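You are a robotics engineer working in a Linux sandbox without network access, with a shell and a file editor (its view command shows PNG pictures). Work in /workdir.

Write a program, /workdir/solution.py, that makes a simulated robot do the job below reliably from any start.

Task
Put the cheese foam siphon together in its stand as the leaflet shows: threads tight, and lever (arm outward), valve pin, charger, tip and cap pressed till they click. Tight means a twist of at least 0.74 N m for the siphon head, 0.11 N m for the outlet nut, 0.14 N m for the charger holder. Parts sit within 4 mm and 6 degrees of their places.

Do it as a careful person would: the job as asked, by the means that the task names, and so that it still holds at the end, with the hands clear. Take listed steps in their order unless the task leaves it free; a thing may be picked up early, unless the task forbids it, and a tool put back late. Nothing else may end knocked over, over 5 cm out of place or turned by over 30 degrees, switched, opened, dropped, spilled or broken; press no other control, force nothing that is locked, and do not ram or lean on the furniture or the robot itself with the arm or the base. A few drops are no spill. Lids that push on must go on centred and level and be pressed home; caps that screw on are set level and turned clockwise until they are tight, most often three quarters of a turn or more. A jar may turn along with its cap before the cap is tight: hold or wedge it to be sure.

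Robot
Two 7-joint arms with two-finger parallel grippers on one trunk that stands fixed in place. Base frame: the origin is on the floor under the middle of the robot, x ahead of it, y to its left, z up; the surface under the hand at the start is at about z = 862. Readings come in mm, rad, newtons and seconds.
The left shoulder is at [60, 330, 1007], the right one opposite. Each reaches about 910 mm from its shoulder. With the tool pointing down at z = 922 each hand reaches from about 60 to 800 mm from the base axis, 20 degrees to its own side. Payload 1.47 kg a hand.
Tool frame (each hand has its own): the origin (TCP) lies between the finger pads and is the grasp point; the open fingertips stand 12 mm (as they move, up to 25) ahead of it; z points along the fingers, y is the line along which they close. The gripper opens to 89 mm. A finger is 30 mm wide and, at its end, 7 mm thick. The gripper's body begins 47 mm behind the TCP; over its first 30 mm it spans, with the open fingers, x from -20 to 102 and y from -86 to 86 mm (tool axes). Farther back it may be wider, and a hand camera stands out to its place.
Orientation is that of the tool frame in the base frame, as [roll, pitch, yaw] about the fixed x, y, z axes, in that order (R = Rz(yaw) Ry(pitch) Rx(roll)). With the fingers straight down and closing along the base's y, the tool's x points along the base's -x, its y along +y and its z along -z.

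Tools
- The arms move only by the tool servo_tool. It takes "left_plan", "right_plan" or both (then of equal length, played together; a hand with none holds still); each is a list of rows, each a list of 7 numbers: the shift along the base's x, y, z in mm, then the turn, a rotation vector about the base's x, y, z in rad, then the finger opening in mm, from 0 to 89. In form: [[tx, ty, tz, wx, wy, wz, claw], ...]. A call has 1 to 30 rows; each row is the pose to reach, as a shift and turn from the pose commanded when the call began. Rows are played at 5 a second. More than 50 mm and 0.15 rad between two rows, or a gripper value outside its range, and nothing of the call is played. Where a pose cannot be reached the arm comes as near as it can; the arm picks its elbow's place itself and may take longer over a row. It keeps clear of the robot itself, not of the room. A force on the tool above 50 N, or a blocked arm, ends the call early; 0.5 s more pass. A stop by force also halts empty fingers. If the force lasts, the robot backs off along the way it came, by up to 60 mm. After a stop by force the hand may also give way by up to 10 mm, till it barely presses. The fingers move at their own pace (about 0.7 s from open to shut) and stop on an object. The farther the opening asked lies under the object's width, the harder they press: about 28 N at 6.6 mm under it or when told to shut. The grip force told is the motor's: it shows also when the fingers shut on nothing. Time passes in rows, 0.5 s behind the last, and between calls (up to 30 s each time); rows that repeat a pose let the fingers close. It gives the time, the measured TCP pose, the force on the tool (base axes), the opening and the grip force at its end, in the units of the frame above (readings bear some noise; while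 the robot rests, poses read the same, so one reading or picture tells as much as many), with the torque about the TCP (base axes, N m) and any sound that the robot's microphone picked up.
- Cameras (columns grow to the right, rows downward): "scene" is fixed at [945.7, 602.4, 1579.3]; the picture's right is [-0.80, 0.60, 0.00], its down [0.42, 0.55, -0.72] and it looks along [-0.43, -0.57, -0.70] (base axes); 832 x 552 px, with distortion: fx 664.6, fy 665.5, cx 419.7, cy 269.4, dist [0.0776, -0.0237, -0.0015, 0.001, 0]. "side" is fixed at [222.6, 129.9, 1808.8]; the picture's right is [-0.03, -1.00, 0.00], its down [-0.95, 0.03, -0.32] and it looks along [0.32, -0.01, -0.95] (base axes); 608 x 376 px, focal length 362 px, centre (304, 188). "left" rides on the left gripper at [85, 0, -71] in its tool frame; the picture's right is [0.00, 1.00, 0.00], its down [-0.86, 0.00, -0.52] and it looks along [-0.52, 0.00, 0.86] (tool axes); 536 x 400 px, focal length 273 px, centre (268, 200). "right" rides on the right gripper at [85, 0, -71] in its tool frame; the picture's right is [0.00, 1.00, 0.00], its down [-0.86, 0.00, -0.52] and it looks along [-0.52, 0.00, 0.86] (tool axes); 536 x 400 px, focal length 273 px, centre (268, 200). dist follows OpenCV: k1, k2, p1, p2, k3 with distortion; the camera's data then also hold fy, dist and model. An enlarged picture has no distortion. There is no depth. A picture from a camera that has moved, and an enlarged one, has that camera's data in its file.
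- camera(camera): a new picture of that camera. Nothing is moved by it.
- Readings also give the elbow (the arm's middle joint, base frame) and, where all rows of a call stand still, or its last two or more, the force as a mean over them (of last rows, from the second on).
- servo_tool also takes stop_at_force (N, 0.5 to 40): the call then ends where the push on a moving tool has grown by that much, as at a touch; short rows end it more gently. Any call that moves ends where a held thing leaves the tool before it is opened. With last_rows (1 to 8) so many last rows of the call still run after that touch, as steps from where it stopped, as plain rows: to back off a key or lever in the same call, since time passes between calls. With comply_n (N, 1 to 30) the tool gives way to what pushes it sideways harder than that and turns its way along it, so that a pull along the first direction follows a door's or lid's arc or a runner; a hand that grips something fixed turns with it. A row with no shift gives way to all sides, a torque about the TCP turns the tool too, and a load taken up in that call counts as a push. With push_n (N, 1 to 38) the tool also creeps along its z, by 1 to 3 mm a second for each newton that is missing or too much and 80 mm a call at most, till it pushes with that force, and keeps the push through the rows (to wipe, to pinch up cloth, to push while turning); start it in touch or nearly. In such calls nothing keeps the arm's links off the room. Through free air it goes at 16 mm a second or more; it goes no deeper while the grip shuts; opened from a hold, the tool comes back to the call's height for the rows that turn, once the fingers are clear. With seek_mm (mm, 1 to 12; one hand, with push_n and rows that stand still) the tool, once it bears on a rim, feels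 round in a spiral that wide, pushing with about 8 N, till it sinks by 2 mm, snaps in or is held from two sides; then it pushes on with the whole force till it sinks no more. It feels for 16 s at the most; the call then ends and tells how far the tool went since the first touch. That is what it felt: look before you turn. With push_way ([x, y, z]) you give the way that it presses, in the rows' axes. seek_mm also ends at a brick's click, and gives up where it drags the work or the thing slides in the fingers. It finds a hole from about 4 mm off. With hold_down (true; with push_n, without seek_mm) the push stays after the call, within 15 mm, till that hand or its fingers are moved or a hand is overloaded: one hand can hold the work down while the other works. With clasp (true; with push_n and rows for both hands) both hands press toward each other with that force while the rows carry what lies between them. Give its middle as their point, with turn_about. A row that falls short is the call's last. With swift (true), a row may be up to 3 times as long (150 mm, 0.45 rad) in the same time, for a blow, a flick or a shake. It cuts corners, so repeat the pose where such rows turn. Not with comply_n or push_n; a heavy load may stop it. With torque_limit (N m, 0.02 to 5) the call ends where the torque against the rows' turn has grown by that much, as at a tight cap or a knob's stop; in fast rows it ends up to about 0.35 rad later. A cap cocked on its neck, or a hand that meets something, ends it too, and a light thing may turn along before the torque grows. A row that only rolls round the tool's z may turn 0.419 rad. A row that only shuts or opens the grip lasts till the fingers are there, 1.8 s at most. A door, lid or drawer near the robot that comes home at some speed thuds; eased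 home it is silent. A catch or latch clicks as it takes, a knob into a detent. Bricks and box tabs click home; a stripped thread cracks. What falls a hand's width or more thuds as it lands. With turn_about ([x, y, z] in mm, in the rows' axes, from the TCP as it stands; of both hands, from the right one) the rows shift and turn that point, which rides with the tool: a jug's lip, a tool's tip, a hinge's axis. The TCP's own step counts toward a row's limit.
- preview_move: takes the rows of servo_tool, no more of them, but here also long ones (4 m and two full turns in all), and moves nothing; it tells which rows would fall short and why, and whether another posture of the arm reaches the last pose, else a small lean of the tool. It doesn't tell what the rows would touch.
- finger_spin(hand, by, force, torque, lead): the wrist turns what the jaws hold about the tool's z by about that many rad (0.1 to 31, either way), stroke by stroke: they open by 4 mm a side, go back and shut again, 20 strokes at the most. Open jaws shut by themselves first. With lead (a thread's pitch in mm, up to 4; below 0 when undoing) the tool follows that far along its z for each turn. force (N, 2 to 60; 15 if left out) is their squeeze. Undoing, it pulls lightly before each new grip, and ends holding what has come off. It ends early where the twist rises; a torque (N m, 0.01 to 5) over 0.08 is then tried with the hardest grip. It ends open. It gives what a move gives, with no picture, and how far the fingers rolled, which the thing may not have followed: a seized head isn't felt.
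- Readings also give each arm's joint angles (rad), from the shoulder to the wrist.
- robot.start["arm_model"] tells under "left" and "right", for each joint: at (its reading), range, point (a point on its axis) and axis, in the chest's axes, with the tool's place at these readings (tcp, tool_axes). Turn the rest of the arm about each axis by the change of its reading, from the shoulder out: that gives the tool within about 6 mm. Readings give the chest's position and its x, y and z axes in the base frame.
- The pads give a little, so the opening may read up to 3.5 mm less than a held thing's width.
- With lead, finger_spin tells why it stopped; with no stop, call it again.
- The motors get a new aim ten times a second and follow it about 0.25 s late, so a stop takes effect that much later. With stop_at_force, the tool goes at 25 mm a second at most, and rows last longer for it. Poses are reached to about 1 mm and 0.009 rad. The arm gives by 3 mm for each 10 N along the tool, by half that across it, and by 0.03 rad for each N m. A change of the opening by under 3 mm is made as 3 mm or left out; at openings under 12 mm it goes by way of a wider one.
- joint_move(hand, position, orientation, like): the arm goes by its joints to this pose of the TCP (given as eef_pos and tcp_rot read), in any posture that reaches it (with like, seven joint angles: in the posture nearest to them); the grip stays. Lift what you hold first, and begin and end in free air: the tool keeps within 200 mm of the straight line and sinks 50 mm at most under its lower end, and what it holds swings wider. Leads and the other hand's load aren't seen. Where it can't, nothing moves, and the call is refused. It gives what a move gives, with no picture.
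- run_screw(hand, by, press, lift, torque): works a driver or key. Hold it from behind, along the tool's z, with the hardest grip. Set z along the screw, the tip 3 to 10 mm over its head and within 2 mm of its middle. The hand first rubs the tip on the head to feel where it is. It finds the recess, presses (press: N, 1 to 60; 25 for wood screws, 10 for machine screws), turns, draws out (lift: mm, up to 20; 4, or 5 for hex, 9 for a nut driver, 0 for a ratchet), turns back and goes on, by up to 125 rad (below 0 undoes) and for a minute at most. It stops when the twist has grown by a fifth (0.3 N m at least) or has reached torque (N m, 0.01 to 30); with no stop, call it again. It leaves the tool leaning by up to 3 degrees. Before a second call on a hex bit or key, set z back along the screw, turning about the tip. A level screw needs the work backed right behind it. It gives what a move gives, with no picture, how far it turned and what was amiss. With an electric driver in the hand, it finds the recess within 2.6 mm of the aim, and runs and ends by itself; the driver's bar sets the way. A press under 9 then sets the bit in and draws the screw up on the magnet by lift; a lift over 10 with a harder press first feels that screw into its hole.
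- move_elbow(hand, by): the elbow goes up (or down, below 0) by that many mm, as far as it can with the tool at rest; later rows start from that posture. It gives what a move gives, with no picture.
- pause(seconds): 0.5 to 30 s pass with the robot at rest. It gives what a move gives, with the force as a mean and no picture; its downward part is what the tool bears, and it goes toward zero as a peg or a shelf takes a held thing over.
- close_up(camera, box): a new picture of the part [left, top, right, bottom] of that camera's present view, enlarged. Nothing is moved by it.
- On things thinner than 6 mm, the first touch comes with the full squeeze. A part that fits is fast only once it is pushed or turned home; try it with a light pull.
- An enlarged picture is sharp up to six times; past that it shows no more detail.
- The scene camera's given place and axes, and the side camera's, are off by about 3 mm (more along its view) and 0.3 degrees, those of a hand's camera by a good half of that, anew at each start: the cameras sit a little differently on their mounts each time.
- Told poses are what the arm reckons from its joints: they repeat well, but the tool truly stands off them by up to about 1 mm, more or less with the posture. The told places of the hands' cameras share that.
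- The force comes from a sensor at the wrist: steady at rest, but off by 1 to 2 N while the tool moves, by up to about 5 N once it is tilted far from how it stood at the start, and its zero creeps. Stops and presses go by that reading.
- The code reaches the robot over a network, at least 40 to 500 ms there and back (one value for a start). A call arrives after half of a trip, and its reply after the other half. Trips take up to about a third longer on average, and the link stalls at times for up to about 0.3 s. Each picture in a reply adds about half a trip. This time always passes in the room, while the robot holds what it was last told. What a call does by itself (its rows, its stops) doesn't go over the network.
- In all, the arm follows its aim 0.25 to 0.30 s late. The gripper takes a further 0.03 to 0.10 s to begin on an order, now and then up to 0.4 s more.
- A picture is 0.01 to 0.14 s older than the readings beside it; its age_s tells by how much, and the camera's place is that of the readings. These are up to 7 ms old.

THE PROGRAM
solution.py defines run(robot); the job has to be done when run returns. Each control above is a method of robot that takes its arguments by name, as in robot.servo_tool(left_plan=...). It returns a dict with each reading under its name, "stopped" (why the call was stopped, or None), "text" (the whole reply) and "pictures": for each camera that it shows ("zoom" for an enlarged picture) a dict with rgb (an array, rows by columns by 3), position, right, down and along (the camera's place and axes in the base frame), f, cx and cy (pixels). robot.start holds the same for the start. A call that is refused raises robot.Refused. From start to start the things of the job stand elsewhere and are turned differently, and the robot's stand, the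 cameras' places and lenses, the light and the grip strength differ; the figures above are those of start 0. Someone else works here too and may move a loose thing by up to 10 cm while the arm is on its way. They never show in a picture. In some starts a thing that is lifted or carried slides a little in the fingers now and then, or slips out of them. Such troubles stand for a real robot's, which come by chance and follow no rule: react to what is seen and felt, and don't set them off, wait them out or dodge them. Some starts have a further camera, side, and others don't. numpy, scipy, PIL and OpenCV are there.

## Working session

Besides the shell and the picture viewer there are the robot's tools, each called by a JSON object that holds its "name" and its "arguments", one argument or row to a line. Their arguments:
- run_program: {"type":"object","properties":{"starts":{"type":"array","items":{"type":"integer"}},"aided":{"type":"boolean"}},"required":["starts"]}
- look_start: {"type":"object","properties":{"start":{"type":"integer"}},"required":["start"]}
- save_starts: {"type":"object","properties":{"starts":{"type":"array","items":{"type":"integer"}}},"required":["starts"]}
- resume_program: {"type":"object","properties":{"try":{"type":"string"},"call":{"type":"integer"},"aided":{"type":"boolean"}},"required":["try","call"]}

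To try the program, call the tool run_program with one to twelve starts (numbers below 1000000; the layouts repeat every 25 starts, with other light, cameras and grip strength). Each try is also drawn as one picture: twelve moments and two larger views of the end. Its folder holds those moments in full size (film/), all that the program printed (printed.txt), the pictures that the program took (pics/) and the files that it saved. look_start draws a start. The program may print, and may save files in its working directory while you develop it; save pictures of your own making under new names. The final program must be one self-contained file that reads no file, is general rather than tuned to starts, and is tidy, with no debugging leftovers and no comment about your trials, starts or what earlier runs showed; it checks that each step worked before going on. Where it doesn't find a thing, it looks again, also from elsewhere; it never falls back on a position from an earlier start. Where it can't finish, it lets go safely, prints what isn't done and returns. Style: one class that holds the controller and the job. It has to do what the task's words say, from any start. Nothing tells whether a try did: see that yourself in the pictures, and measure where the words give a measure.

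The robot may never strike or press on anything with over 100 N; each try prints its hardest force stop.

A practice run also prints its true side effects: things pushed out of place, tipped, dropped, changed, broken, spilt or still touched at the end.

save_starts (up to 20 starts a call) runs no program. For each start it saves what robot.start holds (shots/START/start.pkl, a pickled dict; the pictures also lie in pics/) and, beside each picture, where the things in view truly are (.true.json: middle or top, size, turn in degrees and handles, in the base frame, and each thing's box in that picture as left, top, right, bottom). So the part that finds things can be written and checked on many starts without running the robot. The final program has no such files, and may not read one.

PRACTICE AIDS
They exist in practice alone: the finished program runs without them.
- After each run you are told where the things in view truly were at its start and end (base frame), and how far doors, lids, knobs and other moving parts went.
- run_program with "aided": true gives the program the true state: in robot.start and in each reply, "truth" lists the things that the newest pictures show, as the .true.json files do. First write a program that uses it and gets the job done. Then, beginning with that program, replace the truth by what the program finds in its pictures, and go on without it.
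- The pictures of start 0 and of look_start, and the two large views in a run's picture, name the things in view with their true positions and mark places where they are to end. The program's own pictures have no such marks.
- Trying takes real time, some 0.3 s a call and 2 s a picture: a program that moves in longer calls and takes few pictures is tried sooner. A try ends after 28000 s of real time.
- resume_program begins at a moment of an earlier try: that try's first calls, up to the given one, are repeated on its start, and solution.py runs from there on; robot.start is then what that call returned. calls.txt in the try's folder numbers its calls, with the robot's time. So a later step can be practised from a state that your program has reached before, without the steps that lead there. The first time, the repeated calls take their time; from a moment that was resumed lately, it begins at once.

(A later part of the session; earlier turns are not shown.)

```bash
cd /workdir && cat src/2_plan.py
```

```text
    # ------------------------------------------------------------------ postures, clearance and paths

    def links(self, hand, joints):
        """The tool's pose and the places of elbow and wrist at these joint angles."""
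        q = np.moveaxis(joints * JOINT_SIGNS[hand], -1, 0)
        elbow = shift(self.shoulder[hand]) @ turn(Z, q[0]) @ turn(Y, q[1]) @ turn(Z, q[2]) @ shift(UPPER_ARM)
        wrist = elbow @ turn(Y, q[3]) @ shift(FOREARM)
        return wrist @ turn(Z, q[4]) @ turn(Y, q[5]) @ shift(WRIST) @ turn(Z, q[6] + np.pi), place(elbow), place(wrist)

    def posture(self, hand, tools, swing, flip):
        """Joint angles for the tool poses with the elbow swung so far, and their strain (inf: out of reach)."""
        upper, fore = size(UPPER_ARM), size(FOREARM)
        kinks = np.arctan2(UPPER_ARM[0], UPPER_ARM[2]), np.arctan2(-FOREARM[0], FOREARM[2])
        z = axis(tools)
        back = place(tools) - WRIST[2] * z - self.shoulder[hand]
        x6 = flip * unit(np.cross(np.cross(back - upper * Z, z), z))
        for _ in range(9):
            wrist = back - WRIST[0] * x6
            span, out = size(wrist)[..., None], unit(wrist)
            along = np.clip((upper ** 2 - fore ** 2 + span ** 2) / (2 * span), -upper, upper)
            up = unit(Z - out * out[..., 2:])
            bend = np.cos(swing) * up + np.sin(swing) * np.cross(out, up)
            elbow = along * out + np.sqrt(upper ** 2 - along ** 2) * bend
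            y4, lower = np.cross(bend, out), unit(wrist - elbow)
            z4 = np.cos(kinks[1]) * lower + np.sin(kinks[1]) * np.cross(y4, lower)
            y6 = flip * unit(np.cross(z4, z))
            unsettled = size(np.cross(y6, z) - x6)
            x6 = unit(0.3 * x6 + np.cross(y6, z))
        x4 = np.cross(y4, z4)
        q4 = sum(kinks) + np.arccos(np.clip(dot(unit(elbow), lower), -1, 1))
        x3 = np.cos(q4)[..., None] * x4 + np.sin(q4)[..., None] * z4
        z3 = np.cross(x3, y4)
        side = np.where(x3[..., 2] > 0, -1, 1)
        q = np.stack([bearing(side[..., None] * z3), side * np.arccos(np.clip(z3[..., 2], -1, 1)),
                      np.arctan2(side * y4[..., 2], -side * x3[..., 2]), q4,
                      np.arctan2(-dot(y6, x4), dot(y6, y4)), np.arctan2(dot(np.cross(z4, z), y6), dot(z4, z)),
                      np.arctan2(-dot(axis(tools, 0), y6), -dot(axis(tools, 0), x6))], -1) * JOINT_SIGNS[hand]
        spare = np.minimum(q - self.limits[hand][:, 0], self.limits[hand][:, 1] - q).min(-1)
        span = span[..., 0]
        strain = (0.5 * swing ** 2 + 4 * np.maximum(0.5 - spare, 0) + 4 * np.maximum(0.6 - abs(q[..., 5]), 0)
                  + np.maximum(span - 600, 0) / 25 + np.maximum(280 - span, 0) / 50
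                  + 2 * np.maximum(q[..., 5] - 2.3, 0) + np.maximum(160 - size(wrist[..., :2]), 0) / 50)
        good = (unsettled < 0.02) & (spare > 0.12) & (span < 638) & (span > 210) & (abs(q[..., 5]) > 0.25)
        return q, np.where(good & (q[..., 5] < 2.7) & (elbow[..., 2] > 40), strain, np.inf)

    def balls(self, name):
        """Balls (x, y, z, radius) that fill a thing out, in its own frame."""
        if ("balls", name) not in self.cache:
            found = []
            for profile, local in self.pieces(name):
                for (r0, z0, _), (r1, z1, _) in zip(PROFILES[profile], PROFILES[profile][1:]):
                    if z1 <= z0:
                        continue
                    ball = min(r0, r1, (z1 - z0) / 2 + 0.5, 14)
                    for share in np.linspace(0, 1, 1 + int((z1 - z0) / max(ball, 3))):
                        height = z0 + ball - 0.5 + share * (z1 - z0 - 2 * ball + 1)
                        ring = np.interp(height, (z0, z1), (r0, r1)) - ball
                        points = ring * heading(circle(1 + int(2 * np.pi * ring / max(ball, 8)))) + height * Z
                        found += [(*p, ball) for p in carry(local, points)]
            for low, high, _ in BOXES.get(name, []):
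                step, ball = (22, 10) if name == "leaflet" else (7, 2)
                spans = [np.linspace(a + 2, b - 2, 1 + int((b - a) / step)) for a, b in zip(low, high)]
                found += [(*p, ball) for p in itertools.product(*spans)]
            self.cache["balls", name] = np.array(found)
        return self.cache["balls", name]

    def balls_at(self, name, pose):
        balls = self.balls(name)
        return np.c_[carry(pose, balls[:, :3]), balls[:, 3]]

    def arm_balls(self, hand, joints):
        """The tool's pose, and the middles and radii of balls round wrist, forearm and upper arm."""
        tool, elbow, wrist = self.links(hand, joints)
        middles = [place(tool) - 190 * axis(tool), place(tool) - 245 * axis(tool)]
        middles += [wrist + share * (elbow - wrist) for share in (0, 0.2, 0.4, 0.6, 0.8, 1)]
        middles += [(elbow + self.shoulder[hand]) / 2]
        return tool, np.stack(middles, -2), np.array([50, 60, 80, 75, 75, 80, 85, 85, 80])

    def obstacles(self, hand, ignore=()):
        """Balls round all that this hand has to keep clear of."""
        found = [self.balls_at(name, pose) for name, pose in self.poses.items() if name not in ignore]
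        found.append([(*(self.shoulder[h] - drop * Z), 75) for h in HANDS for drop in (0, 70, 140)])
        other = OTHER[hand]
        if other not in ignore:
            tool, middles, radii = self.arm_balls(other, self.joints(other))
            corners = box_corners(hand_boxes(self.opening(other)))
            points = carry(tool, np.r_[corners, corners * (1, -1, 1)])
            found += [np.c_[middles, radii], np.c_[points, np.full(len(points), 6)],
                      [(*carry(tool, -115 * Z), 55)]]
            if self.held[other]:
                found.append(self.balls_at(self.held[other][0], tool @ self.held[other][1]))
        return np.concatenate(found)

    def floor(self, points):
        """The height of mat or table under the points."""
        return np.where(self.mat_margin(points) > -2, MAT_Z, TABLE_Z)

    def mat_margin(self, points):
        """How far inside the mat's edge the points lie."""
        return (MAT_HALF - abs((points - place(self.mat)) @ self.mat[:3, :2])).min(-1)

    def hand_clearance(self, tools, opening, obstacles, load=None):
        """The room between the hand, with its load, and the obstacles or the table, up to 40 mm."""
        boxes = hand_boxes(opening)
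        if load:
            balls = self.balls_at(*load)
            balls[:, 1] = abs(balls[:, 1])
            low, high = (balls[:, :3] - balls[:, 3:]).min(0), (balls[:, :3] + balls[:, 3:]).max(0)
            boxes = np.r_[boxes, [[low, high]]]
        corners = carry(tools, np.r_[box_corners(boxes), box_corners(boxes) * (1, -1, 1)])
        room = np.minimum((corners[..., 2] - self.floor(corners)).min(-1) + 1, 40)
        low, high = corners.min((0, 1)), corners.max((0, 1))
        obstacles = obstacles[box_distance(obstacles[:, :3], np.array([[low, high]]))[:, 0] < obstacles[:, 3] + 40]
        local = carry(inverse(tools), obstacles[:, :3])
        local[..., 1] = abs(local[..., 1])
        outside = np.maximum(boxes[:, 0].min(0) - local, local - boxes[:, 1].max(0)).max(-1)
        which, ball = np.nonzero(outside < obstacles[:, 3] + 40)
        np.minimum.at(room, which, box_distance(local[which, ball], boxes).min(1) - obstacles[ball, 3])
        return room

    def arm_clearance(self, hand, joints, obstacles):
        """The room between the arm's links and the obstacles or the table."""
        _, middles, radii = self.arm_balls(hand, joints)
        middles, radii = middles[:, :-1], radii[:-1]
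        coarse = obstacles[(obstacles[:, 3] > 20) | (np.arange(len(obstacles)) % 5 == 0)]
        squares = dot(middles, middles)[..., None] - 2 * middles @ coarse[:, :3].T + dot(coarse[:, :3], coarse[:, :3])
        gaps = np.minimum((np.sqrt(abs(squares)) - coarse[:, 3]).min(-1), middles[..., 2] - MAT_Z)
        return (gaps - radii).min(-1)

    def rank(self, hand, routes, costs=0.0, opening=None, ignore=(), room=8.0, load=None, keep=250):
        """Rate routes (short runs of tool poses); returns (cost, index, first joint angles), best first."""
        routes = routes[:, None] if routes.ndim == 3 else routes
        opening = self.opening(hand) if opening is None else opening
        solved = [self.posture(hand, routes, swing, flip) for swing in (0, -0.35, 0.35, -0.7, 0.7) for flip in (1, -1)]
        joints, strain = (np.stack(column, 1) for column in zip(*solved))
        cost = strain.max(-1) + np.reshape(costs, (-1, 1)) + 0.12 * size(joints[:, :, 0] - self.joints(hand))
        cost[np.ptp(joints[..., 3:], axis=2).max(-1) > 2.2] = np.inf
        order = np.argsort(cost.min(1))[:np.isfinite(cost.min(1)).sum()]
        obstacles = self.obstacles(hand, ignore)
        ranked = []
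        for first in range(0, len(order), keep):
            batch = order[first:first + keep]
            if ranked and cost[batch[0]].min() > min(ranked)[0]:
                break
            gaps = np.min([self.hand_clearance(tools, opening, obstacles, load)
                           for tools in routes[batch].swapaxes(0, 1)], 0)
            route, style = np.nonzero(np.isfinite(cost[batch]) & (gaps > room)[:, None])
            if len(route):
                chosen = joints[batch[route], style]
                arm = self.arm_clearance(hand, chosen.reshape(-1, 7), obstacles).reshape(len(route), -1).min(1)
                total = (cost[batch[route], style] + 1.5 * np.exp((room - gaps[route]) / (3 + abs(room)))
                         + np.exp(-np.maximum(arm, 0) / 15))
                ranked += [(c, i, tuple(q)) for c, i, q, gap in zip(total, batch[route], chosen[:, 0], arm) if gap > 3]
        return sorted(ranked)

    def leg_cost(self, hand, start, end, obstacles):
        """The cost of a straight move of the joints; inf where it comes too near to something."""
        path = np.linspace(start, end, 4 + int(abs(end - start).sum() / 0.09))
        tools = self.links(hand, path)[0]
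        points = place(tools)
        if (size(points - np.linspace(points[0], points[-1], len(path))).max() > 150
                or points[:, 2].min() < points[[0, -1], 2].min() - 35):
            return np.inf
        gaps = np.minimum(self.hand_clearance(tools, self.opening(hand), obstacles, self.held[hand]),
                          self.arm_clearance(hand, path, obstacles) + 12)
        needed = np.minimum(np.minimum(gaps[0] - 2 + 0.15 * size(points - points[0]),
                                       gaps[-1] - 2 + 0.15 * size(points - points[-1])), 25)
        if (gaps < needed).any():
            return np.inf
        astray = max(-self.mat_margin(points).min(), 0) / 30 if self.held[hand] else 0
        return 0.6 + abs(end - start).max() + astray

    def find_path(self, hand, goal):
        """Joint angles to pass through on a clear way to the goal's, or None."""
        nodes = [self.joints(hand), np.array(goal)]
        for joints in nodes[:2] + [(nodes[0] + nodes[1]) / 2]:
            tool = self.links(hand, joints)[0]
            inward = unit((self.shoulder[hand] - place(tool)) * (1, 1, 0))
            high = max(MAT_Z + 320 - tool[2, 3], 110) * Z
            for step in (70 * Z, -80 * axis(tool), high / 2 + 40 * Z, high, high + 120 * inward, 50 * Z + 130 * inward):
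                nodes.append(self.follow(hand, joints, step))
        obstacles = self.obstacles(hand)
        queue, settled = [(0.0, 0.0, True, [0])], set()
        while queue:
            _, cost, checked, path = heapq.heappop(queue)
            if path[-1] in settled:
                continue
            here = nodes[path[-1]]
            if not checked:
                cost += self.leg_cost(hand, nodes[path[-2]], here, obstacles)
                if np.isfinite(cost):
                    heapq.heappush(queue, (cost + abs(nodes[1] - here).max(), cost, True, path))
                continue
            if path[-1] == 1:
                return [nodes[i] for i in path[1:]]
            settled.add(path[-1])
            for i, node in enumerate(nodes):
                guess = cost + 0.6 + abs(node - here).max() + abs(nodes[1] - node).max()
                heapq.heappush(queue, (guess, cost, False, path + [i]))
        return None

    def follow(self, hand, joints, step):
        """Joint angles near to the given ones that shift the tool by about this step."""
        goal = shift(step) @ self.links(hand, joints)[0]
        low, high = self.limits[hand].T + np.array([[0.1, 0.1, 0.1, 0.9, 0.1, 0.1, 0.1], [-0.1, -0.1, -0.1, -0.3, -0.1, -0.4, -0.1]])
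        for _ in range(8):
            tools = self.links(hand, joints + np.r_[np.zeros((1, 7)), 1e-4 * np.eye(7)])[0]
            misses = np.c_[(place(goal) - place(tools)) / 150,
                           Rotation.from_matrix(goal[:3, :3] @ tools[:, :3, :3].swapaxes(1, 2)).as_rotvec()]
            slopes = (misses[0] - misses[1:]) / 1e-4
            change = slopes @ np.linalg.solve(slopes.T @ slopes + 0.03 * np.eye(6), misses[0])
            joints = np.clip(joints + change / max(1, abs(change).max() / 0.3), low, high)
        return joints

    def travel(self, hand, goal):
        """Bring the arm to these joint angles on a clear way; tells whether it got there."""
        path = self.find_path(hand, goal)
        if path is None:
            return False
        for joints in path:
            tool = self.links(hand, joints)[0]
            try:
                reply = self.command("joint_move", hand=hand, position=place(tool).tolist(), like=joints.tolist(),
                                     orientation=Rotation.from_matrix(tool[:3, :3]).as_euler("xyz").tolist())
            except self.robot.Refused:
                return False
            if reply["stopped"] or size(place(self.tool(hand)) - place(tool)) > 10:
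                return False
        return True

    def reach(self, hand, routes, costs=0.0, **options):
        """Go to the first pose of the best route that can be reached; returns its index, or None."""
        for _, index, joints in self.rank(hand, routes, costs, **options)[:12:2]:
            if self.travel(hand, joints):
                return index
        return None

    def park(self, hand):
        """Take the hand out to its own side, clear of the work."""
        side = np.sign(self.shoulder[hand][1])
        angle, radius, lean = grid(side * np.array([0.2, 0.5, 0.8]), (300, 350), (0, 0.5))
        spots = self.shoulder[hand] + radius[:, None] * heading(angle) + 150 * Z
        if size(spots - place(self.tool(hand))).min() > 20:
            self.reach(hand, shift(spots) @ turn(Z, angle) @ turn(Y, -lean) @ turn(X, np.pi), abs(angle - 0.5 * side),
                       load=self.held[hand])
```

```bash
cd /workdir && cat src/3_see.py src/4_fit.py
```

```text
    # ------------------------------------------------------------------ pictures

    @staticmethod
    def camera_pose(picture):
        pose = shift(picture["position"])
        pose[:3, :3] = np.c_[picture["right"], picture["down"], picture["along"]]
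        return pose

    def develop(self, camera, picture):
        """Make a view of a picture: its logarithmic colours, its true pose and where the hands stood."""
        rgb, pose = picture["rgb"], self.camera_pose(picture)
        focal, centre = picture["f"], np.array([picture["cx"], picture["cy"]]) - 0.5
        if "dist" in picture:
            ideal = np.array([[focal, 0, centre[0]], [0, focal, centre[1]], [0, 0, 1]])
            real = ideal.copy()
            real[1, 1] = picture.get("fy", focal)
            rgb = cv2.undistort(rgb, real, np.array(picture["dist"], float), None, ideal)
        if camera in HANDS:
            pose = shift(self.tool(camera)[:3, :3] @ self.mount_error[camera]) @ pose
        return {"camera": camera, "rgb": rgb, "pose": pose, "focal": focal, "centre": centre,
                "hands": {hand: self.stance(hand) for hand in HANDS}}

    def shoot(self, camera, point=None, radius=None):
        """A new view from the camera: its whole picture, or enlarged round a point."""
        if point is None:
            return self.develop(camera, self.command("camera", camera=camera)["pictures"][camera])
        lens = self.lenses[camera]
        pose = self.tool(camera) @ self.mount[camera] if camera in HANDS else self.camera_pose(lens)
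        local = carry(inverse(pose), point)
        whole = np.array(lens["rgb"].shape[1::-1])
        half = whole * np.clip(lens["f"] * radius * size(local) / local[2] ** 2 / whole[1], 1 / 12, 0.49)
        middle = np.clip(lens["f"] * local[:2] / local[2] + (lens["cx"], lens["cy"]), half, whole - half)
        box = [int(round(v)) for v in np.r_[middle - half, middle + half]]
        return self.develop(camera, self.command("close_up", camera=camera, box=box)["pictures"]["zoom"])

    def scan(self, camera):
        """A new view of the camera's whole picture, twice as fine."""
        height, width = (count // 2 for count in self.lenses[camera]["rgb"].shape[:2])
        tiles = [[self.command("close_up", camera=camera, box=[x, y, x + width, y + height])["pictures"]["zoom"]
                  for x in (0, width)] for y in (0, height)]
        rgb = np.vstack([np.hstack([tile["rgb"] for tile in row]) for row in tiles])
        view = self.develop(camera, dict(tiles[0][0], rgb=rgb))
        if camera not in self.mat_colour:
            spots = self.mat_spots(6, -15)
            colours = self.sample(rgb, self.project(view, spots[self.in_sight(view, spots)])[None])
            self.mat_colour[camera] = np.median(colours[0], 0).astype(np.float32)
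        return view

    def mat_spots(self, step, beyond):
        """Points all over the mat, and so far beyond its edge."""
        x, y = grid(*(np.arange(-half, half, step) for half in MAT_HALF + beyond))
        spots = carry(self.mat, np.c_[x, y, 0 * x])
        return np.c_[spots[:, :2], self.floor(spots)]

    @staticmethod
    def project(view, points):
        local = (points - place(view["pose"])) @ view["pose"][:3, :3]
        return view["focal"] * local[..., :2] / np.maximum(local[..., 2:], 1) + view["centre"]

    @staticmethod
    def sample(image, pixels):
        return cv2.remap(image, pixels.astype(np.float32), None, cv2.INTER_LINEAR)

    def in_sight(self, view, points):
        """Whether the points lie inside the picture and are not hidden by a hand or an arm."""
        pixels = self.project(view, points)
        seen = ((pixels > 2) & (pixels < np.array(view["rgb"].shape[1::-1]) - 3)).all(-1)
        for hand, stance in view["hands"].items():
            seen &= ~self.hand_cut(points, place(view["pose"]), stance, hand == view["camera"])
        return seen

    def stance(self, hand):
        return self.tool(hand), self.opening(hand), np.c_[self.arm_balls(hand, self.joints(hand))[1:]]

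    def hand_cut(self, points, eye, stance, fingers_only=False):
        """Whether the line from each point to the eye passes through a hand or its arm."""
        tool, opening, arm = stance
        boxes = hand_boxes(opening)[:4 if fingers_only else None]
        cut = [boxes_cut(carry(inverse(tool), points) * mirror, carry(inverse(tool), eye) * mirror, boxes)
               for mirror in ((1, 1, 1), (1, -1, 1))]
        return np.any(cut if fingers_only else cut + [self.balls_cut(points, eye, arm)], 0)

    @staticmethod
    def balls_cut(points, eye, balls):
        """Whether the line from each point to the eye passes through one of the balls."""
        middles = balls[:, :3] - eye
        along = unit(points - eye) @ middles.T
        return ((dot(middles, middles) - along ** 2 < balls[:, 3] ** 2) & (along > 0)
                & (along < size(points - eye)[:, None])).any(1)

    def aim(self, hand, point, azimuth, elevation, distance, roll, rise):
        """Tool poses whose camera sees the point from that side, by rise above the picture's middle."""
        eyes = point + np.asarray(distance)[..., None] * heading(azimuth, elevation)
        return (shift(eyes) @ turn(Z, azimuth + np.pi / 2) @ turn(X, -np.pi / 2 - elevation) @ turn(Z, roll)
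                @ turn(X, -rise) @ inverse(self.mount[hand]))

    def find_mat(self, views):
        """Lay the mat's rectangle over what is green in the views; its x points away from the robot."""
        step, count = 4.0, 300
        x, y = np.meshgrid(np.arange(count) * step, (np.arange(count) - count / 2) * step)
        points = np.stack([x, y, np.full_like(x, MAT_Z)], -1)
        votes = np.zeros(x.shape, np.float32)
        for view in views:
            shade = np.log(cv2.GaussianBlur(view["rgb"], (0, 0), 1.5).astype(np.float32) + 12)
            green = shade @ np.float32([-0.5, 1, -0.5])
            green = self.sample(((green > 0.05) & (green < 0.3)).astype(np.float32), self.project(view, points))
            votes += (green - 0.35) * self.in_sight(view, points.reshape(-1, 3)).reshape(x.shape)
        best = []
        for degrees in range(-90, 90):
            spin = cv2.getRotationMatrix2D((count / 2, count / 2), degrees, 1)
            cover = cv2.blur(cv2.warpAffine(votes, spin, (count, count)), tuple(int(v) | 1 for v in 2 * MAT_HALF / step))
            _, score, _, spot = cv2.minMaxLoc(cover)
            best.append((score, degrees, *(cv2.invertAffineTransform(spin) @ (*spot, 1))))
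        score, degrees, column, row = max(best)
        self.mat = shift(column * step, (row - count / 2) * step, MAT_Z) @ turn(Z, np.radians(degrees))
        return score > 0.3

    def overlook(self, hand, point, height=380):
        """Hold the hand's camera high over the point; tells whether it got there."""
        azimuth, elevation, roll, rise = grid(circle(12), (1.55, 1.35, 1.15, 0.95), circle(12), (0.05, 0.2))
        return self.reach(hand, self.aim(hand, point, azimuth, elevation, height, roll, rise),
                          5 * (1.55 - elevation) + 2 * rise, room=20) is not None

    # ------------------------------------------------------------------ fitting shapes to pictures

    @staticmethod
    def pieces(name):
        return [(profile, shift(foot) @ turn(Y, lean))
                for profile, foot, lean in COMPOUNDS.get(name, [(name, (0, 0, 0), 0)])]

    def skin(self, name):
        """Samples all over a thing: (place, tangent, both sides' normals), length, crease or not, and colour."""
        if ("skin", name) in self.cache:
            return self.cache["skin", name]
        step = max(self.extent(name)[1] / 14, 1.0)
        facet = turn(Z, np.pi / FACETS)[:3, :3]
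        samples = []
        for profile, local in self.pieces(name):
            corners = np.array([(r, 0, z) for r, z, _ in PROFILES[profile]], float)
            colours = [colour for _, _, colour in PROFILES[profile][:-1]]
            sides = np.diff(corners, axis=0)
            normals = unit(np.cross(Y, sides))
            section = []
            for i, (corner, side, normal) in enumerate(zip(corners, sides, normals)):
                count = int(np.ceil(size(side) / step))
                section += [((corner + side * (k + 0.5) / count, unit(side), facet @ normal, normal @ facet),
                             size(side) / count, False, colours[i] or "") for k in range(count)]
                crease = dot(normals[i - 1], normal) < 0.85 or colours[i - 1] != colours[i]
                section.append(((corner, Y, normals[i - 1], normal), 2 * np.pi * corner[0] / FACETS, crease, ""))
            for spin in local @ turn(Z, circle(FACETS)):
                samples += [(np.dot(frame, spin[:3, :3].T) + np.outer((1, 0, 0, 0), place(spin)), *rest)
                            for frame, *rest in section if rest[0] > 0]
        for low, high, colour in BOXES.get(name, []):
            middle, half = np.add(high, low) / 2, np.subtract(high, low) / 2
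            for (way, one, two), a, b in itertools.product(((X, Y, Z), (Y, Z, X), (Z, X, Y)), (1, -1), (1, -1)):
                for along in np.arange(step / 4 - half @ way, half @ way, step / 2):
                    spot = middle + along * way + half * a * one
                    samples += [((spot + half * b * two, way, a * one, b * two), step / 2, True, ""),
                                ((spot + half * b * two * 0.6, way, a * one, a * one), step / 2, False, colour)]
        self.cache["skin", name] = [np.array(column) for column in zip(*samples)]
        return self.cache["skin", name]

    def extent(self, name):
        """A thing's middle, in its own frame, and how far it reaches from there."""
        if ("extent", name) not in self.cache:
            balls = self.balls(name)
            middle = ((balls[:, :3] - balls[:, 3:]).min(0) + (balls[:, :3] + balls[:, 3:]).max(0)) / 2
            middle = np.where(abs(middle) < 2, 0, middle)
            self.cache["extent", name] = middle, (size(balls[:, :3] - middle) + balls[:, 3]).max()
        return self.cache["extent", name]

    def hidden(self, points, eye, things):
        """Whether one of the things (name: pose) stands between each point and the eye."""
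        covered = np.zeros(len(points), bool)
        for name, pose in things.items():
            middle, reach = self.extent(name)
            behind = points + unit(points - eye) * reach
            if not self.balls_cut(behind, eye, np.array([(*carry(pose, middle), reach + 4)])).any():
                continue
            for low, high, _ in BOXES.get(name, []):
                covered |= boxes_cut(carry(inverse(pose), points), carry(inverse(pose), eye), np.array([(low, high)]))
            for profile, local in self.pieces(name):
                into = inverse(pose @ local)
                covered |= profile_cut(carry(into, points), carry(into, eye), PROFILES[profile])
        return covered

    def outline(self, name, pose, eye):
        """The thing's edges as seen from the eye, in its own frame: places, tangents, normals and weights."""
        frames, lengths, creases, _ = self.skin(name)
        eye = carry(inverse(pose), eye)
        facing = dot(frames[:, 2:], eye - frames[:, :1]) > 0
        rim = facing[:, 0] != facing[:, 1]
        chosen = np.flatnonzero(rim | (facing[:, 0] & creases))
        normals = unit(frames[:, 2] + frames[:, 3])
        chosen = chosen[~self.hidden(frames[chosen, 0] + 0.2 * normals[chosen], eye, {name: np.eye(4)})]
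        return frames[chosen, 0], frames[chosen, 1], normals[chosen], (lengths * (0.4 + 0.6 * rim))[chosen]

    @staticmethod
    def slopes(view):
        """Per pixel: how steeply the colour changes (1 is a faint edge), and the doubled direction of that."""
        if "slopes" not in view:
            shade = np.log(view["rgb"].astype(np.float32) + 15)
            light = shade.mean(2, keepdims=True)
            layers = np.dstack([cv2.GaussianBlur(light, (0, 0), 0.9), 2 * cv2.GaussianBlur(shade - light, (0, 0), 1.5)])
            across, down = (cv2.Sobel(layers, -1, *order, scale=1 / 8) for order in ((1, 0), (0, 1)))
            xx, yy, xy = dot(across, across), dot(down, down), dot(across, down)
            steep = np.sqrt(xx + yy) + 1e-6
            view["slopes"] = np.dstack([steep / (0.008 + 2 * np.median(steep)), (xx - yy) / steep ** 2, 2 * xy / steep ** 2])
        return view["slopes"]

    def edges_near(self, view, pixels, normals, span):
        """The clearest edges along each normal: how many pixels off they lie, and how clear they are (0 to 1)."""
        steps = np.arange(-span, span + 1)
        slopes = self.sample(self.slopes(view), pixels[:, None] + steps[:, None] * normals[:, None])
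        steep = slopes[..., 0]
        before, here, after = steep[:, :-2], steep[:, 1:-1], steep[:, 2:]
        aligned = dot(slopes[:, 1:-1, 1:], heading(2 * bearing(normals))[:, None, :2])
        clarity = (here > before) * (here >= after) * here ** 2 / (here ** 2 + 1) * np.clip(2.5 * aligned - 1.3, 0, 1)
        offsets = steps[1:-1] + 0.5 * (before - after) / np.minimum(before + after - 2 * here, -1e-3)
        best = np.argsort(-clarity * (1 - 0.4 * abs(steps[1:-1]) / span), 1)[:, :6]
        return np.take_along_axis(offsets, best, 1), np.take_along_axis(clarity, best, 1)

    def levers(self, view, points, normals, pivot):
        """How many pixels the points go along their normals for a shift and for a turn about the pivot."""
        pull = np.stack([dot(self.project(view, points + 0.01 * way) - self.project(view, points), normals)
                         for way in (X, Y, Z)], -1) / 0.01
        return np.c_[pull, np.cross(points - pivot, pull)]

    def match(self, view, edges_at, pose, middle, spread):
        """Move a shape onto the view's edges, within the spread; returns a sighting or None."""
        total, sighting, start = np.zeros(6), None, pose
        for share, tries in ((1.0, 40), (0.3, 16), (0.0, 1)):
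            own, tangents, weights = edges_at(pose)
            if len(own) < 15:
                return None
            points, weights = carry(pose, own), weights / weights.sum()
            pixels = self.project(view, points)
            normals = unit(self.project(view, carry(pose, own + 0.01 * tangents)) - pixels)[:, ::-1] * (1, -1)
            levers = self.levers(view, points, normals, carry(pose, middle)) @ spread
            fine = max(0.2 * view["focal"] / size(points.mean(0) - place(view["pose"])), 1.0)
            play = share * np.sqrt(weights @ dot(levers, levers))
            offsets, clarity = self.edges_near(view, pixels, normals, int(min(2.5 * play + 4 * fine + 2, 110)))
            moves = share * np.random.default_rng(0).normal(size=(tries, 6)) * (np.arange(tries) > 0)[:, None]
            for width in np.geomspace(max(0.35 * play, 1.5 * fine), fine, 8):
                misses = offsets - (moves @ levers.T)[..., None]
                trust = clarity / (1 + (misses / width) ** 2) ** 2
                nearest = trust.argmax(-1)[..., None]
                trust, misses = (np.take_along_axis(a, nearest, -1)[..., 0] for a in (trust, misses))
                targets = dot(pixels, normals) + moves @ levers.T + misses
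                weighted = levers.T * (30 * weights * trust / width ** 2)[:, None]
                moves += np.linalg.solve(weighted @ levers + np.eye(6),
                                         weighted @ misses[..., None] - (total + moves)[..., None])[..., 0]
            best = np.argmax(trust @ weights - 0.004 * dot(total + moves, total + moves))
            total += moves[best]
            pose = displaced(start, middle, spread @ total)
            sighting = {"view": view, "pose": pose, "points": own, "normals": normals, "targets": targets[best],
                        "weights": 30 * weights * trust[best] / fine ** 2, "score": trust[best] @ weights}
        return sighting

    def sight(self, view, group, spread):
        """Find a rigid group of things (name: pose) in the view; the sighting tells the pose of the first."""
        first, pose = next(iter(group.items()))
        within = {name: inverse(pose) @ own for name, own in group.items()}
        others = {name: own for name, own in self.scene().items() if name not in group}
        eye = place(view["pose"])
        shown = []

        def edges_at(guess):
            found, things = [], {name: guess @ local for name, local in within.items()}
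            for name, local in within.items():
                points, tangents, normals, weights = self.outline(name, things[name], eye)
                outside = carry(things[name], points + 0.3 * normals)
                rest = {other: own for other, own in {**others, **things}.items() if other != name}
                seen = self.in_sight(view, outside) & ~self.hidden(outside, eye, rest)
                found.append((carry(local, points), tangents @ local[:3, :3].T, weights, seen))
            points, tangents, weights, seen = (np.concatenate(column) for column in zip(*found))
            shown.append(weights[seen].sum() / weights.sum())
            return points[seen], tangents[seen], weights[seen]

        sighting = self.match(view, edges_at, pose, self.extent(first)[0], spread)
        return dict(sighting or {"score": 0.0, "pose": pose}, name=first, shown=shown[-1])

    def scene(self):
        """The poses of all things, those in the hands included."""
        carried = {load[0]: self.tool(hand) @ load[1] for hand, load in self.held.items() if load}
        return {**self.poses, **carried}

    def middle(self, name, pose=None):
        return carry(self.poses[name] if pose is None else pose, self.extent(name)[0])
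```

```bash
cd /workdir && cat src/5_find.py src/9_run.py dev/hook.py dev/e4.py dev/off.py
```

```text
    # ------------------------------------------------------------------ finding things

    def tint(self, view, colour):
        """Per pixel: how much it looks like this colour (0 to 1)."""
        if colour not in view:
            ratio = cv2.GaussianBlur(view["rgb"].astype(np.float32), (0, 0), 0.9) / self.mat_colour[view["camera"]]
            usual, spread = np.float32(COLOURS[colour])
            off = (np.log(ratio + 0.08) @ SHADES.T - usual) / spread
            view[colour] = 1 / (1 + dot(off, off) ** 3)
        return view[colour]

    def ridges(self, view, slack):
        """For eight directions: how clear an edge of that direction is within slack pixels."""
        if ("ridges", slack) not in view:
            slopes = self.slopes(view)
            steep = slopes[..., 0]
            crest = np.clip(3 * steep / cv2.dilate(steep, np.ones((3, 3))) - 2, 0, 1) * steep ** 2 / (steep ** 2 + 2)
            reach = cv2.getStructuringElement(cv2.MORPH_ELLIPSE, (2 * slack + 1,) * 2)
            view["ridges", slack] = np.stack([cv2.blur(cv2.dilate(
                crest * np.clip(2.5 * slopes[..., 1:] @ np.float32(way[:2]) - 1.2, 0, 1), reach), (3, 3))
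                for way in heading(circle(8))])
        return view["ridges", slack]

    def sketch(self, name, pose, eye):
        """A few points of a thing as seen from about there: on its edges (with tangents), faces and around it."""
        middle, reach = self.extent(name)
        way = carry(inverse(pose), eye) - middle
        key = name, tuple(np.round(5 * unit(way))), round(2 * np.log(size(way)))
        if key not in self.cache:
            points, tangents, normals, weights = self.outline(name, pose, eye)
            frames, lengths, _, colours = self.skin(name)
            facing = dot(frames[:, 2], unit(middle + way - frames[:, 0]))
            faces = np.flatnonzero((colours != "") & (facing > 0.35))
            faces = faces[evenly(lengths[faces] * facing[faces], 90)]
            faces = faces[~self.hidden(frames[faces, 0] + 0.3 * frames[faces, 2], middle + way, {name: np.eye(4)})]
            edges, faces = evenly(weights, 60), faces[::1 + len(faces) // 40]
            rays = unit(points[edges] - middle - way)
            aside = unit(np.cross(rays, tangents[edges]))
            around = points[edges] + aside * np.sign(dot(aside, normals[edges]))[:, None] * (2.5 + reach / 20)
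            around = around[~self.hidden(around + 2 * reach * rays, middle + way, {name: np.eye(4)})]
            self.cache[key] = points[edges], tangents[edges], frames[faces, 0], colours[faces], around
        return self.cache[key]

    def likeness(self, view, name, pose, offsets):
        """How well the view's colours suit the thing at the pose, shifted by each of the offsets (0 to 1)."""
        _, _, faces, colours, _ = self.sketch(name, pose, place(view["pose"]))
        pixels = self.project(view, carry(pose, faces) + offsets[:, None])
        return sum((self.sample(self.tint(view, colour), pixels[:, colours == colour]).sum(1)
                    for colour in set(colours)), np.zeros(len(offsets))) / max(len(faces), 1)

    def rests(self, name, odd=False):
        """The ways in which a thing usually lies on a level top, or all the other ways."""
        if name == "leaflet":
            return turn(Z, bearing(axis(self.mat, 0)) + np.arange(-0.36, 0.37, 0.04)) @ turn(Y, LEAFLET_LEAN)
        if name == "lever":
            roll, pitch = grid(circle(8), (-0.8, 0, 0.8)) if odd else ([np.pi / 2, -np.pi / 2], 0.09)
            tilts = turn(Y, pitch) @ turn(X, roll)
        elif odd and name != "block":
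            tilts = turn(Y, np.array([0, 0.12, 0.38, 0.5, 0.62, 1]) * np.pi)
        else:
            tilts = turn(Y, [0 if name in STANDING else np.pi / 2])
        found = []
        for tilt in tilts:
            level = shift(-carry(tilt, self.extent(name)[0])) @ tilt
            level[2, 3] -= carry(level, self.skin(name)[0][:, 0])[:, 2].min()
            round_about = abs(tilt[2, 2]) > 0.999 and name not in COMPOUNDS
            found += list(turn(Z, circle(1 if round_about else 48 if name == "block" else 24)) @ level)
        return found

    def guesses(self, view, name, near=None, odd=False):
        """Rough poses of a thing that suit the view, best first; near is a point and a distance."""
        middle, reach = self.extent(name)
        eye, step = place(view["pose"]), np.clip(reach / 8, 2, 5)
        spots = self.mat_spots(step, 130)
        x, y, _ = carry(inverse(self.mat), spots).T
        wanted = x > MAT_HALF[0] - 20 if name == "leaflet" else self.mat_margin(spots) > (-130 if odd else -8)
        if near:
            wanted &= size((spots - near[0])[:, :2]) < near[1]
        rests = self.rests(name, odd)
        scale = view["focal"] / (eye[2] - MAT_Z)
        own = np.max([self.tint(view, colour) for colour in set(self.skin(name)[3]) - {""}], 0)
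        middles = spots + carry(rests[len(rests) // 2], middle)
        pixels = np.round(self.project(view, middles)).astype(int)
        wanted &= ((pixels >= 0) & (pixels < own.shape[::-1])).all(1)
        wanted[wanted] = cv2.blur(own, (int(1.2 * min(reach, 70) * scale) | 1,) * 2).T[tuple(pixels[wanted].T)] > 0.1
        wanted[wanted] = ~self.hidden(middles[wanted] + 4 * Z, eye, {n: p for n, p in self.poses.items() if n != name})
        spots, cells = spots[wanted], (x // 90 * 100 + y // 90)[wanted]
        ridges = self.ridges(view, int(np.clip(round(0.6 * step * scale), 1, 8)))
        found = []
        for cell, rest in itertools.product(set(cells), rests):
            centre = spots[cells == cell].mean(0)
            pose, offsets = shift(centre) @ rest, spots[cells == cell] - centre
            colour = self.likeness(view, name, pose, offsets)
            offsets, colour = offsets[colour > 0.3], colour[colour > 0.3]
            if not len(offsets):
                continue
            points, tangents, _, _, around = self.sketch(name, pose, eye)
            alike = self.sample(own, self.project(view, carry(pose, around) + offsets[:, None])).mean(1)
            along = self.project(view, carry(pose, points + tangents)) - self.project(view, carry(pose, points))
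            ways = np.round((bearing(along) + np.pi / 2) * 8 / np.pi).astype(int) % 8
            pixels = np.round(self.project(view, carry(pose, points) + offsets[:, None])).astype(int)
            inside = np.clip(pixels, 0, np.array(ridges.shape[:0:-1]) - 1)
            edges = np.where((pixels == inside).all(-1), ridges[ways, inside[..., 1], inside[..., 0]], 0.2)
            scores = edges.mean(1) * colour * (1 - (0.4 if odd else 0.8) * alike)
            found += [(scores[i], offsets[i], pose) for i in np.argsort(-scores)[:4]]
        found.sort(key=lambda guess: -guess[0])
        return [(score, shift(offset) @ pose) for score, offset, pose in found[:400] if score > 0.08]

    def bunches(self, name, guesses):
        """The guesses sorted by place: for each place its best score and a few clearly different poses."""
        bunches = []
        for score, pose in guesses:
            apart = [size(self.middle(name, pose) - self.middle(name, poses[0])) for _, poses in bunches]
            if min(apart, default=np.inf) > 0.5 * self.extent(name)[1] + 4:
                bunches.append((score, [pose]))
                continue
            poses = bunches[np.argmin(apart)][1]
            if all(size(twist(pose, other)) > 0.4 or size(place(pose) - place(other)) > 9 for other in poses[:12]):
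                poses.append(pose)
        return bunches

    def judge(self, view, name, pose):
        """Fit a loose thing to the view from a rough pose; the sighting's worth counts edges and colours."""
        ray = unit(self.middle(name, pose) - place(view["pose"]))
        tilt = 0.015 if abs(pose[2, 2]) > 0.999 or name == "leaflet" else 0.12
        spread = np.diag([2.5, 2.5, 2.5, tilt, tilt, min(4 / self.extent(name)[1], 0.14)])
        spread[:3, :3] += 3 * np.outer(ray, ray)
        sighting = self.sight(view, {name: pose}, spread)
        colour = self.likeness(view, name, sighting["pose"], np.zeros((1, 3)))[0]
        return dict(sighting, worth=sighting["score"] * min(colour / 0.7, 1) * min(sighting["shown"] / 0.6, 1))

    def note(self, sighting):
        """Keep the pose of a sighted thing if the sighting is good; tells whether it is."""
        name, pose = sighting["name"], sighting["pose"]
        if sighting["worth"] < 0.3:
            return False
        if pose[2, 2] > 0.997:
            pose = displaced(pose, self.extent(name)[0], np.r_[0, 0, 0, np.cross(axis(pose), Z)])
        self.poses[name] = pose
        return True

    def close_look(self, camera, name, pose):
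        return self.shoot(camera, self.middle(name, pose), self.extent(name)[1] + 12)

    def find(self, name, views, near=None, odd=False):
        """Search the views for a thing and make sure of it on enlarged pictures; tells whether it is found."""
        leads = [(score, view["camera"], poses) for view in views
                 for score, poses in self.bunches(name, self.guesses(view, name, near, odd))]
        sightings = []
        for _, camera, poses in sorted(leads, key=lambda lead: -lead[0])[:5]:
            view = self.close_look(camera, name, poses[0])
            best = max((self.judge(view, name, pose) for pose in poses[:12 if odd else 5]), key=WORTH)
            sightings += [best, self.judge(view, name, best["pose"])]
            if max(map(WORTH, sightings)) > 0.48:
                break
        return bool(sightings) and self.note(max(sightings, key=WORTH))

    def hunt(self, names):
        """Look over the mat from one place after another till these things are found; tells whether they are."""
        for name in names:
            self.poses.pop(name, None)
        for along, across, height in ((0, 165, 380), (110, 230, 300), (-100, 230, 300), (110, 0, 300), (-100, 0, 300)):
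            views = []
            for hand in HANDS[:2 if across else 1]:
                point = carry(self.mat, np.array([along, across * np.sign(self.shoulder[hand][1]), 0]))
                if not across:
                    self.park(OTHER[hand])
                if self.overlook(hand, point, height):
                    views.append(self.scan(hand))
            for odd, name in itertools.product((False, True), names):
                if name not in self.poses:
                    self.find(name, views, odd=odd)
            if all(name in self.poses for name in names):
                return True
        return False

    def find_leaflet(self):
        """Find the leaflet behind the mat, so as to keep clear of it."""
        point = carry(self.mat, np.array([MAT_HALF[0] + 110, 0, 110]))
        aside, elevation, roll = grid((-0.3, -0.15, 0, 0.15, 0.3), (0.6, 0.75, 0.9), (0, np.pi))
        for hand in HANDS:
            tools = self.aim(hand, point, bearing(-axis(self.mat, 0)) + aside, elevation, 450, roll, 0.15 + 0 * roll)
            self.park(OTHER[hand])
            if self.reach(hand, tools, 3 * abs(aside), room=20) is not None and self.find("leaflet", [self.scan(hand)]):
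                return

    def calibrate(self, hand):
        """See the stand with the hand turned in several ways, to learn how the camera sits on its mount."""
        azimuth, elevation, roll = grid(circle(12), (0.9, 1.15, 1.4), circle(12))
        rows, values, tools = [np.c_[np.eye(3) / 4, np.zeros((3, 3))], 2 * np.eye(6)[5:]], [np.zeros(3), [2 * MAT_Z]], []
        for _ in range(4):
            choices = self.aim(hand, self.middle("stand"), azimuth, elevation, 215, roll, 0.12 + 0 * roll)
            alike = sum((np.exp(np.sum(choices[:, :3, :3] * tool[:3, :3], (1, 2)) - 1) for tool in tools), 0 * roll)
            before = place(self.poses["stand"])
            if self.reach(hand, choices, alike, room=20) is None or not self.look_again(hand, "stand"):
                break
            if tools and size(place(self.poses["stand"]) - before) > 15:
                return self.calibrate(hand)
            tools.append(self.tool(hand))
            rows.append(np.c_[-tools[-1][:3, :3], np.eye(3)])
            values.append(place(self.poses["stand"]))
        if tools:
            solution = np.linalg.lstsq(np.vstack(rows), np.concatenate(values), rcond=None)[0]
            self.mount_error[hand] = self.mount_error[hand] + solution[:3]
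            self.poses["stand"] = shift(solution[3:])
        return len(tools) > 2

    def look_again(self, hand, name):
        """Check from where the hand is that a thing is still there, or near to it; tells whether it is seen."""
        pose = self.poses[name]
        sighting = self.judge(self.close_look(hand, name, pose), name, pose)
        if sighting["worth"] > 0.48:
            return self.note(sighting)
        views = [self.scan(hand)]
        return (self.find(name, views, (place(pose), 160)) or self.note(sighting)
                or self.find(name, views, (place(pose), 80), odd=True))


def run(robot):
    SiphonAssembler(robot).run()

import time, pickle, traceback, sys
np.set_printoptions(precision=2,suppress=True,linewidth=170)
def truth_pose(n,t):
    c=np.array(t['centre'],float); a=np.radians(t['yaw']); H=t['size'][2]
    if n=='leaflet': return shift(c[0],c[1],850)@turn(Z,a+np.pi/2)@shift(-96,0,2)@turn(Y,LEAFLET_LEAN)
    if t['tilt']<30 and n!='lever': return shift(c-H/2*Z)@turn(Z,a)
    if n=='lever': return shift(c)@turn(Z,a-np.radians(22.5)+np.pi)@turn(X,-np.pi/2)@shift(-12.7,0,5)
    a+={'nut':-np.pi/2,'pin':-np.pi/2,'charger':np.pi}.get(n,0)
    return shift(c)@turn(Z,a)@turn(Y,np.pi/2)@shift(0,0,-H/2)
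class Dev(SiphonAssembler):
    verbose=False
    def __init__(s,robot):
        s.truth={}; s.n=0; s.calls=0; s.tag=''; s.t0=time.time(); s.tcall=0
        super().__init__(robot); s.jot(robot.start)
    def jot(s,r):
        for t in r.get('truth') or []: s.truth[t['name'].split()[-1]]=t
    def tr(s,*names):
        for n in names:
            t=s.truth.get(n)
            if t: print('      truth',n,t['centre'],'yaw',t['yaw'],'tilt',t['tilt'],t['foot_top_z'])
    def command(s,control,**k):
        t=time.time(); s.calls+=1
        try: r=super().command(control,**k)
        except s.robot.Refused as e:
            print('#%d REFUSED'%s.calls,control,k.get('hand'),np.array(k.get('position',0)),e); raise
        s.jot(r); s.tcall+=time.time()-t
        if control in('camera','close_up'): return r
        h=k.get('hand') or ('left' if 'left_plan' in k else 'right')
        extra=[l[:230] for l in r['text'].split('\n') if not l.startswith(('clock','chest','left_','right_','left joints allow','right joints allow'))]
        f=sys._getframe(1); who=[]
        while f and len(who)<3:
            if f.f_code.co_name not in('nudge','slide','travel','reach','command','wrapper'): who.append(f.f_code.co_name)
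            f=f.f_back
        o={a:(round(b,2) if isinstance(b,float) else b) for a,b in k.items() if not a.endswith('plan') and a not in('like','position','orientation','hand','push_way','turn_about')}
        if control=='joint_move':
            d=abs(s.joints(h)-k['like']).max()
            print('#%d t%.0f %s %s jm'%(s.calls,r['clock'],'<'.join(who[:2]),h[0]),np.array(k['position']).round(),'q',s.joints(h).round(1),'DEV %.2f'%d if d>0.25 else '',*extra)
        else:
            print('#%d t%.0f %s %s'%(s.calls,r['clock'],'<'.join(who[:2]),h[0]),np.array(k[h+'_plan'][-1]) if control=='servo_tool' else control,o or '','->',r[h+'_eef_pos'],'F',r[h+'_contact_force'],'M',r[h+'_ft_torque'],'w',r[h+'_gripper_width'],'g',r[h+'_grasp_force'],'(%.0fs)'%(time.time()-t),*[e.replace('the force on the tool changed by as much as was asked; the commanded pose now lies on the row\'s line, as far along as the tool got','touch') for e in extra])
        return r
    def develop(s,camera,picture):
        v=super().develop(camera,picture); s.n+=1; v['id']=s.n
        d=dict(v,truth=dict(s.truth),poses=dict(s.poses),held=dict(s.held),mat=s.mat,built=list(s.built),mount_error=dict(s.mount_error),mat_colour=dict(s.mat_colour))
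        d['rgb']=cv2.imencode('.png',v['rgb'])[1]
        pickle.dump(d,open('v%03d_%s_%s.pkl'%(s.n,camera,s.tag),'wb'))
        return v
    def err(s,n,pose):
        t=s.truth.get(n)
        if not t: return ''
        c=carry(pose,np.array([12.3,0,-5.3]) if n=='lever' else np.array([0,0,162.]) if n=='leaflet' else t['size'][2]/2*Z)
        return 'err %s tilt %.0f/%d'%((c-t['centre']).round(1),np.degrees(np.arccos(np.clip(pose[2,2],-1,1))),t['tilt'])
    def note(s,g):
        ok=super().note(g)
        print('   seen' if ok else '   NOT seen',g['name'],'v%s'%g.get('view',{}).get('id'),'worth %.2f score %.2f shown %.2f'%(g['worth'],g['score'],g['shown']),s.middle(g['name'],g['pose']).round(1),s.err(g['name'],g['pose']))
        return ok
    def close_look(s,c,n,p):
        s.tag=n; return super().close_look(c,n,p)
    def scan(s,c):
        s.tag='scan'; return super().scan(c)
def finish(s):
    print('real %.0f s, in calls %.0f s, pictures %d'%(time.time()-s.t0,s.tcall,s.n)); print(' '*2400)
def run(robot):
    s=Dev(robot); s.tag='start'
    try:
        views=[s.develop(c,p) for c,p in robot.start['pictures'].items()]
        print(s.find_mat([v for v in views if v['camera']!='side']),place(s.mat),np.degrees(bearing(axis(s.mat,0))))
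        print('hunt',s.hunt(("stand","block","bottle","head","sieve","gasket","holder","charger","cap","pin","nut","tip","lever")))
        s.find_leaflet()
        for h in HANDS:
            s.park(OTHER[h]); print('calib',s.calibrate(h),s.mount_error[h],s.err('stand',s.poses['stand']))
        if 'leaflet' in s.poses:
            p=carry(s.poses['leaflet'],np.array([0,-160,50.])); s.tag='above'
            az,el,roll=grid(bearing(-axis(s.poses['leaflet'],0))+np.array([-.1,0,.1]),(0.64,0.75),circle(8))
            if s.reach('right',s.aim('right',p,az,el,250,roll,0.1+0*roll),room=20) is not None: s.shoot('right',p,75)
    except Exception: traceback.print_exc(file=sys.stdout)
    finish(s)
import sys,glob,pickle,cv2,numpy as np,time,os
sys.path.insert(0,'/workdir/dev')
import soldev
from soldev import *
class FakeRobot:
    def __init__(s,n): s.start=pickle.load(open('/workdir/shots/%d/start.pkl'%(n%25 if n%25<20 else 0),'rb'))
    class Refused(Exception): pass
def load(f):
    v=pickle.load(open(f,'rb')); v['rgb']=cv2.imdecode(v['rgb'],1); v['file']=f
    for h,(a,b,c) in v['hands'].items():
        if np.ndim(c)==1: v['hands'][h]=(a,b,np.array([[0,0,0,1.]]))
    return v
def mk(n=0): return SiphonAssembler(FakeRobot(n))
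def runs(): return sorted(glob.glob('/workdir/runs/00[67]_start*'))
def startof(r): return int(r.split('start')[-1].split('/')[0])
def draw(s,v,items,text='',k=1,im=None):
    if im is None:
        im=(255*(v['rgb'][:,:,::-1]/255.)**0.6).astype(np.uint8)
        im=cv2.resize(im,None,fx=k,fy=k,interpolation=cv2.INTER_CUBIC)
    for name,pose,col in items:
        P=carry(pose,s.outline(name,pose,place(v['pose']))[0]) if isinstance(name,str) else carry(pose,name)
        for p in (s.project(v,P)+.5)*k-.5:
            if abs(p).max()<5000: cv2.circle(im,(int(round(p[0]*16)),int(round(p[1]*16))),14,col,-1,cv2.LINE_AA,4)
    cv2.putText(im,text,(4,16),0,0.5,(0,255,255),1)
    return im
def sheet(ims,cols,out='/workdir/tmp/m.jpg',W=None):
    H0,W0=ims[0].shape[:2]
    if W: H0=H0*W//W0; W0=W
    ims=[cv2.resize(i,(W0,H0),interpolation=cv2.INTER_AREA) for i in ims]
    while len(ims)%cols: ims.append(np.zeros_like(ims[0]))
    cv2.imwrite(out,np.vstack([np.hstack(ims[i:i+cols]) for i in range(0,len(ims),cols)]),[cv2.IMWRITE_JPEG_QUALITY,88])
```

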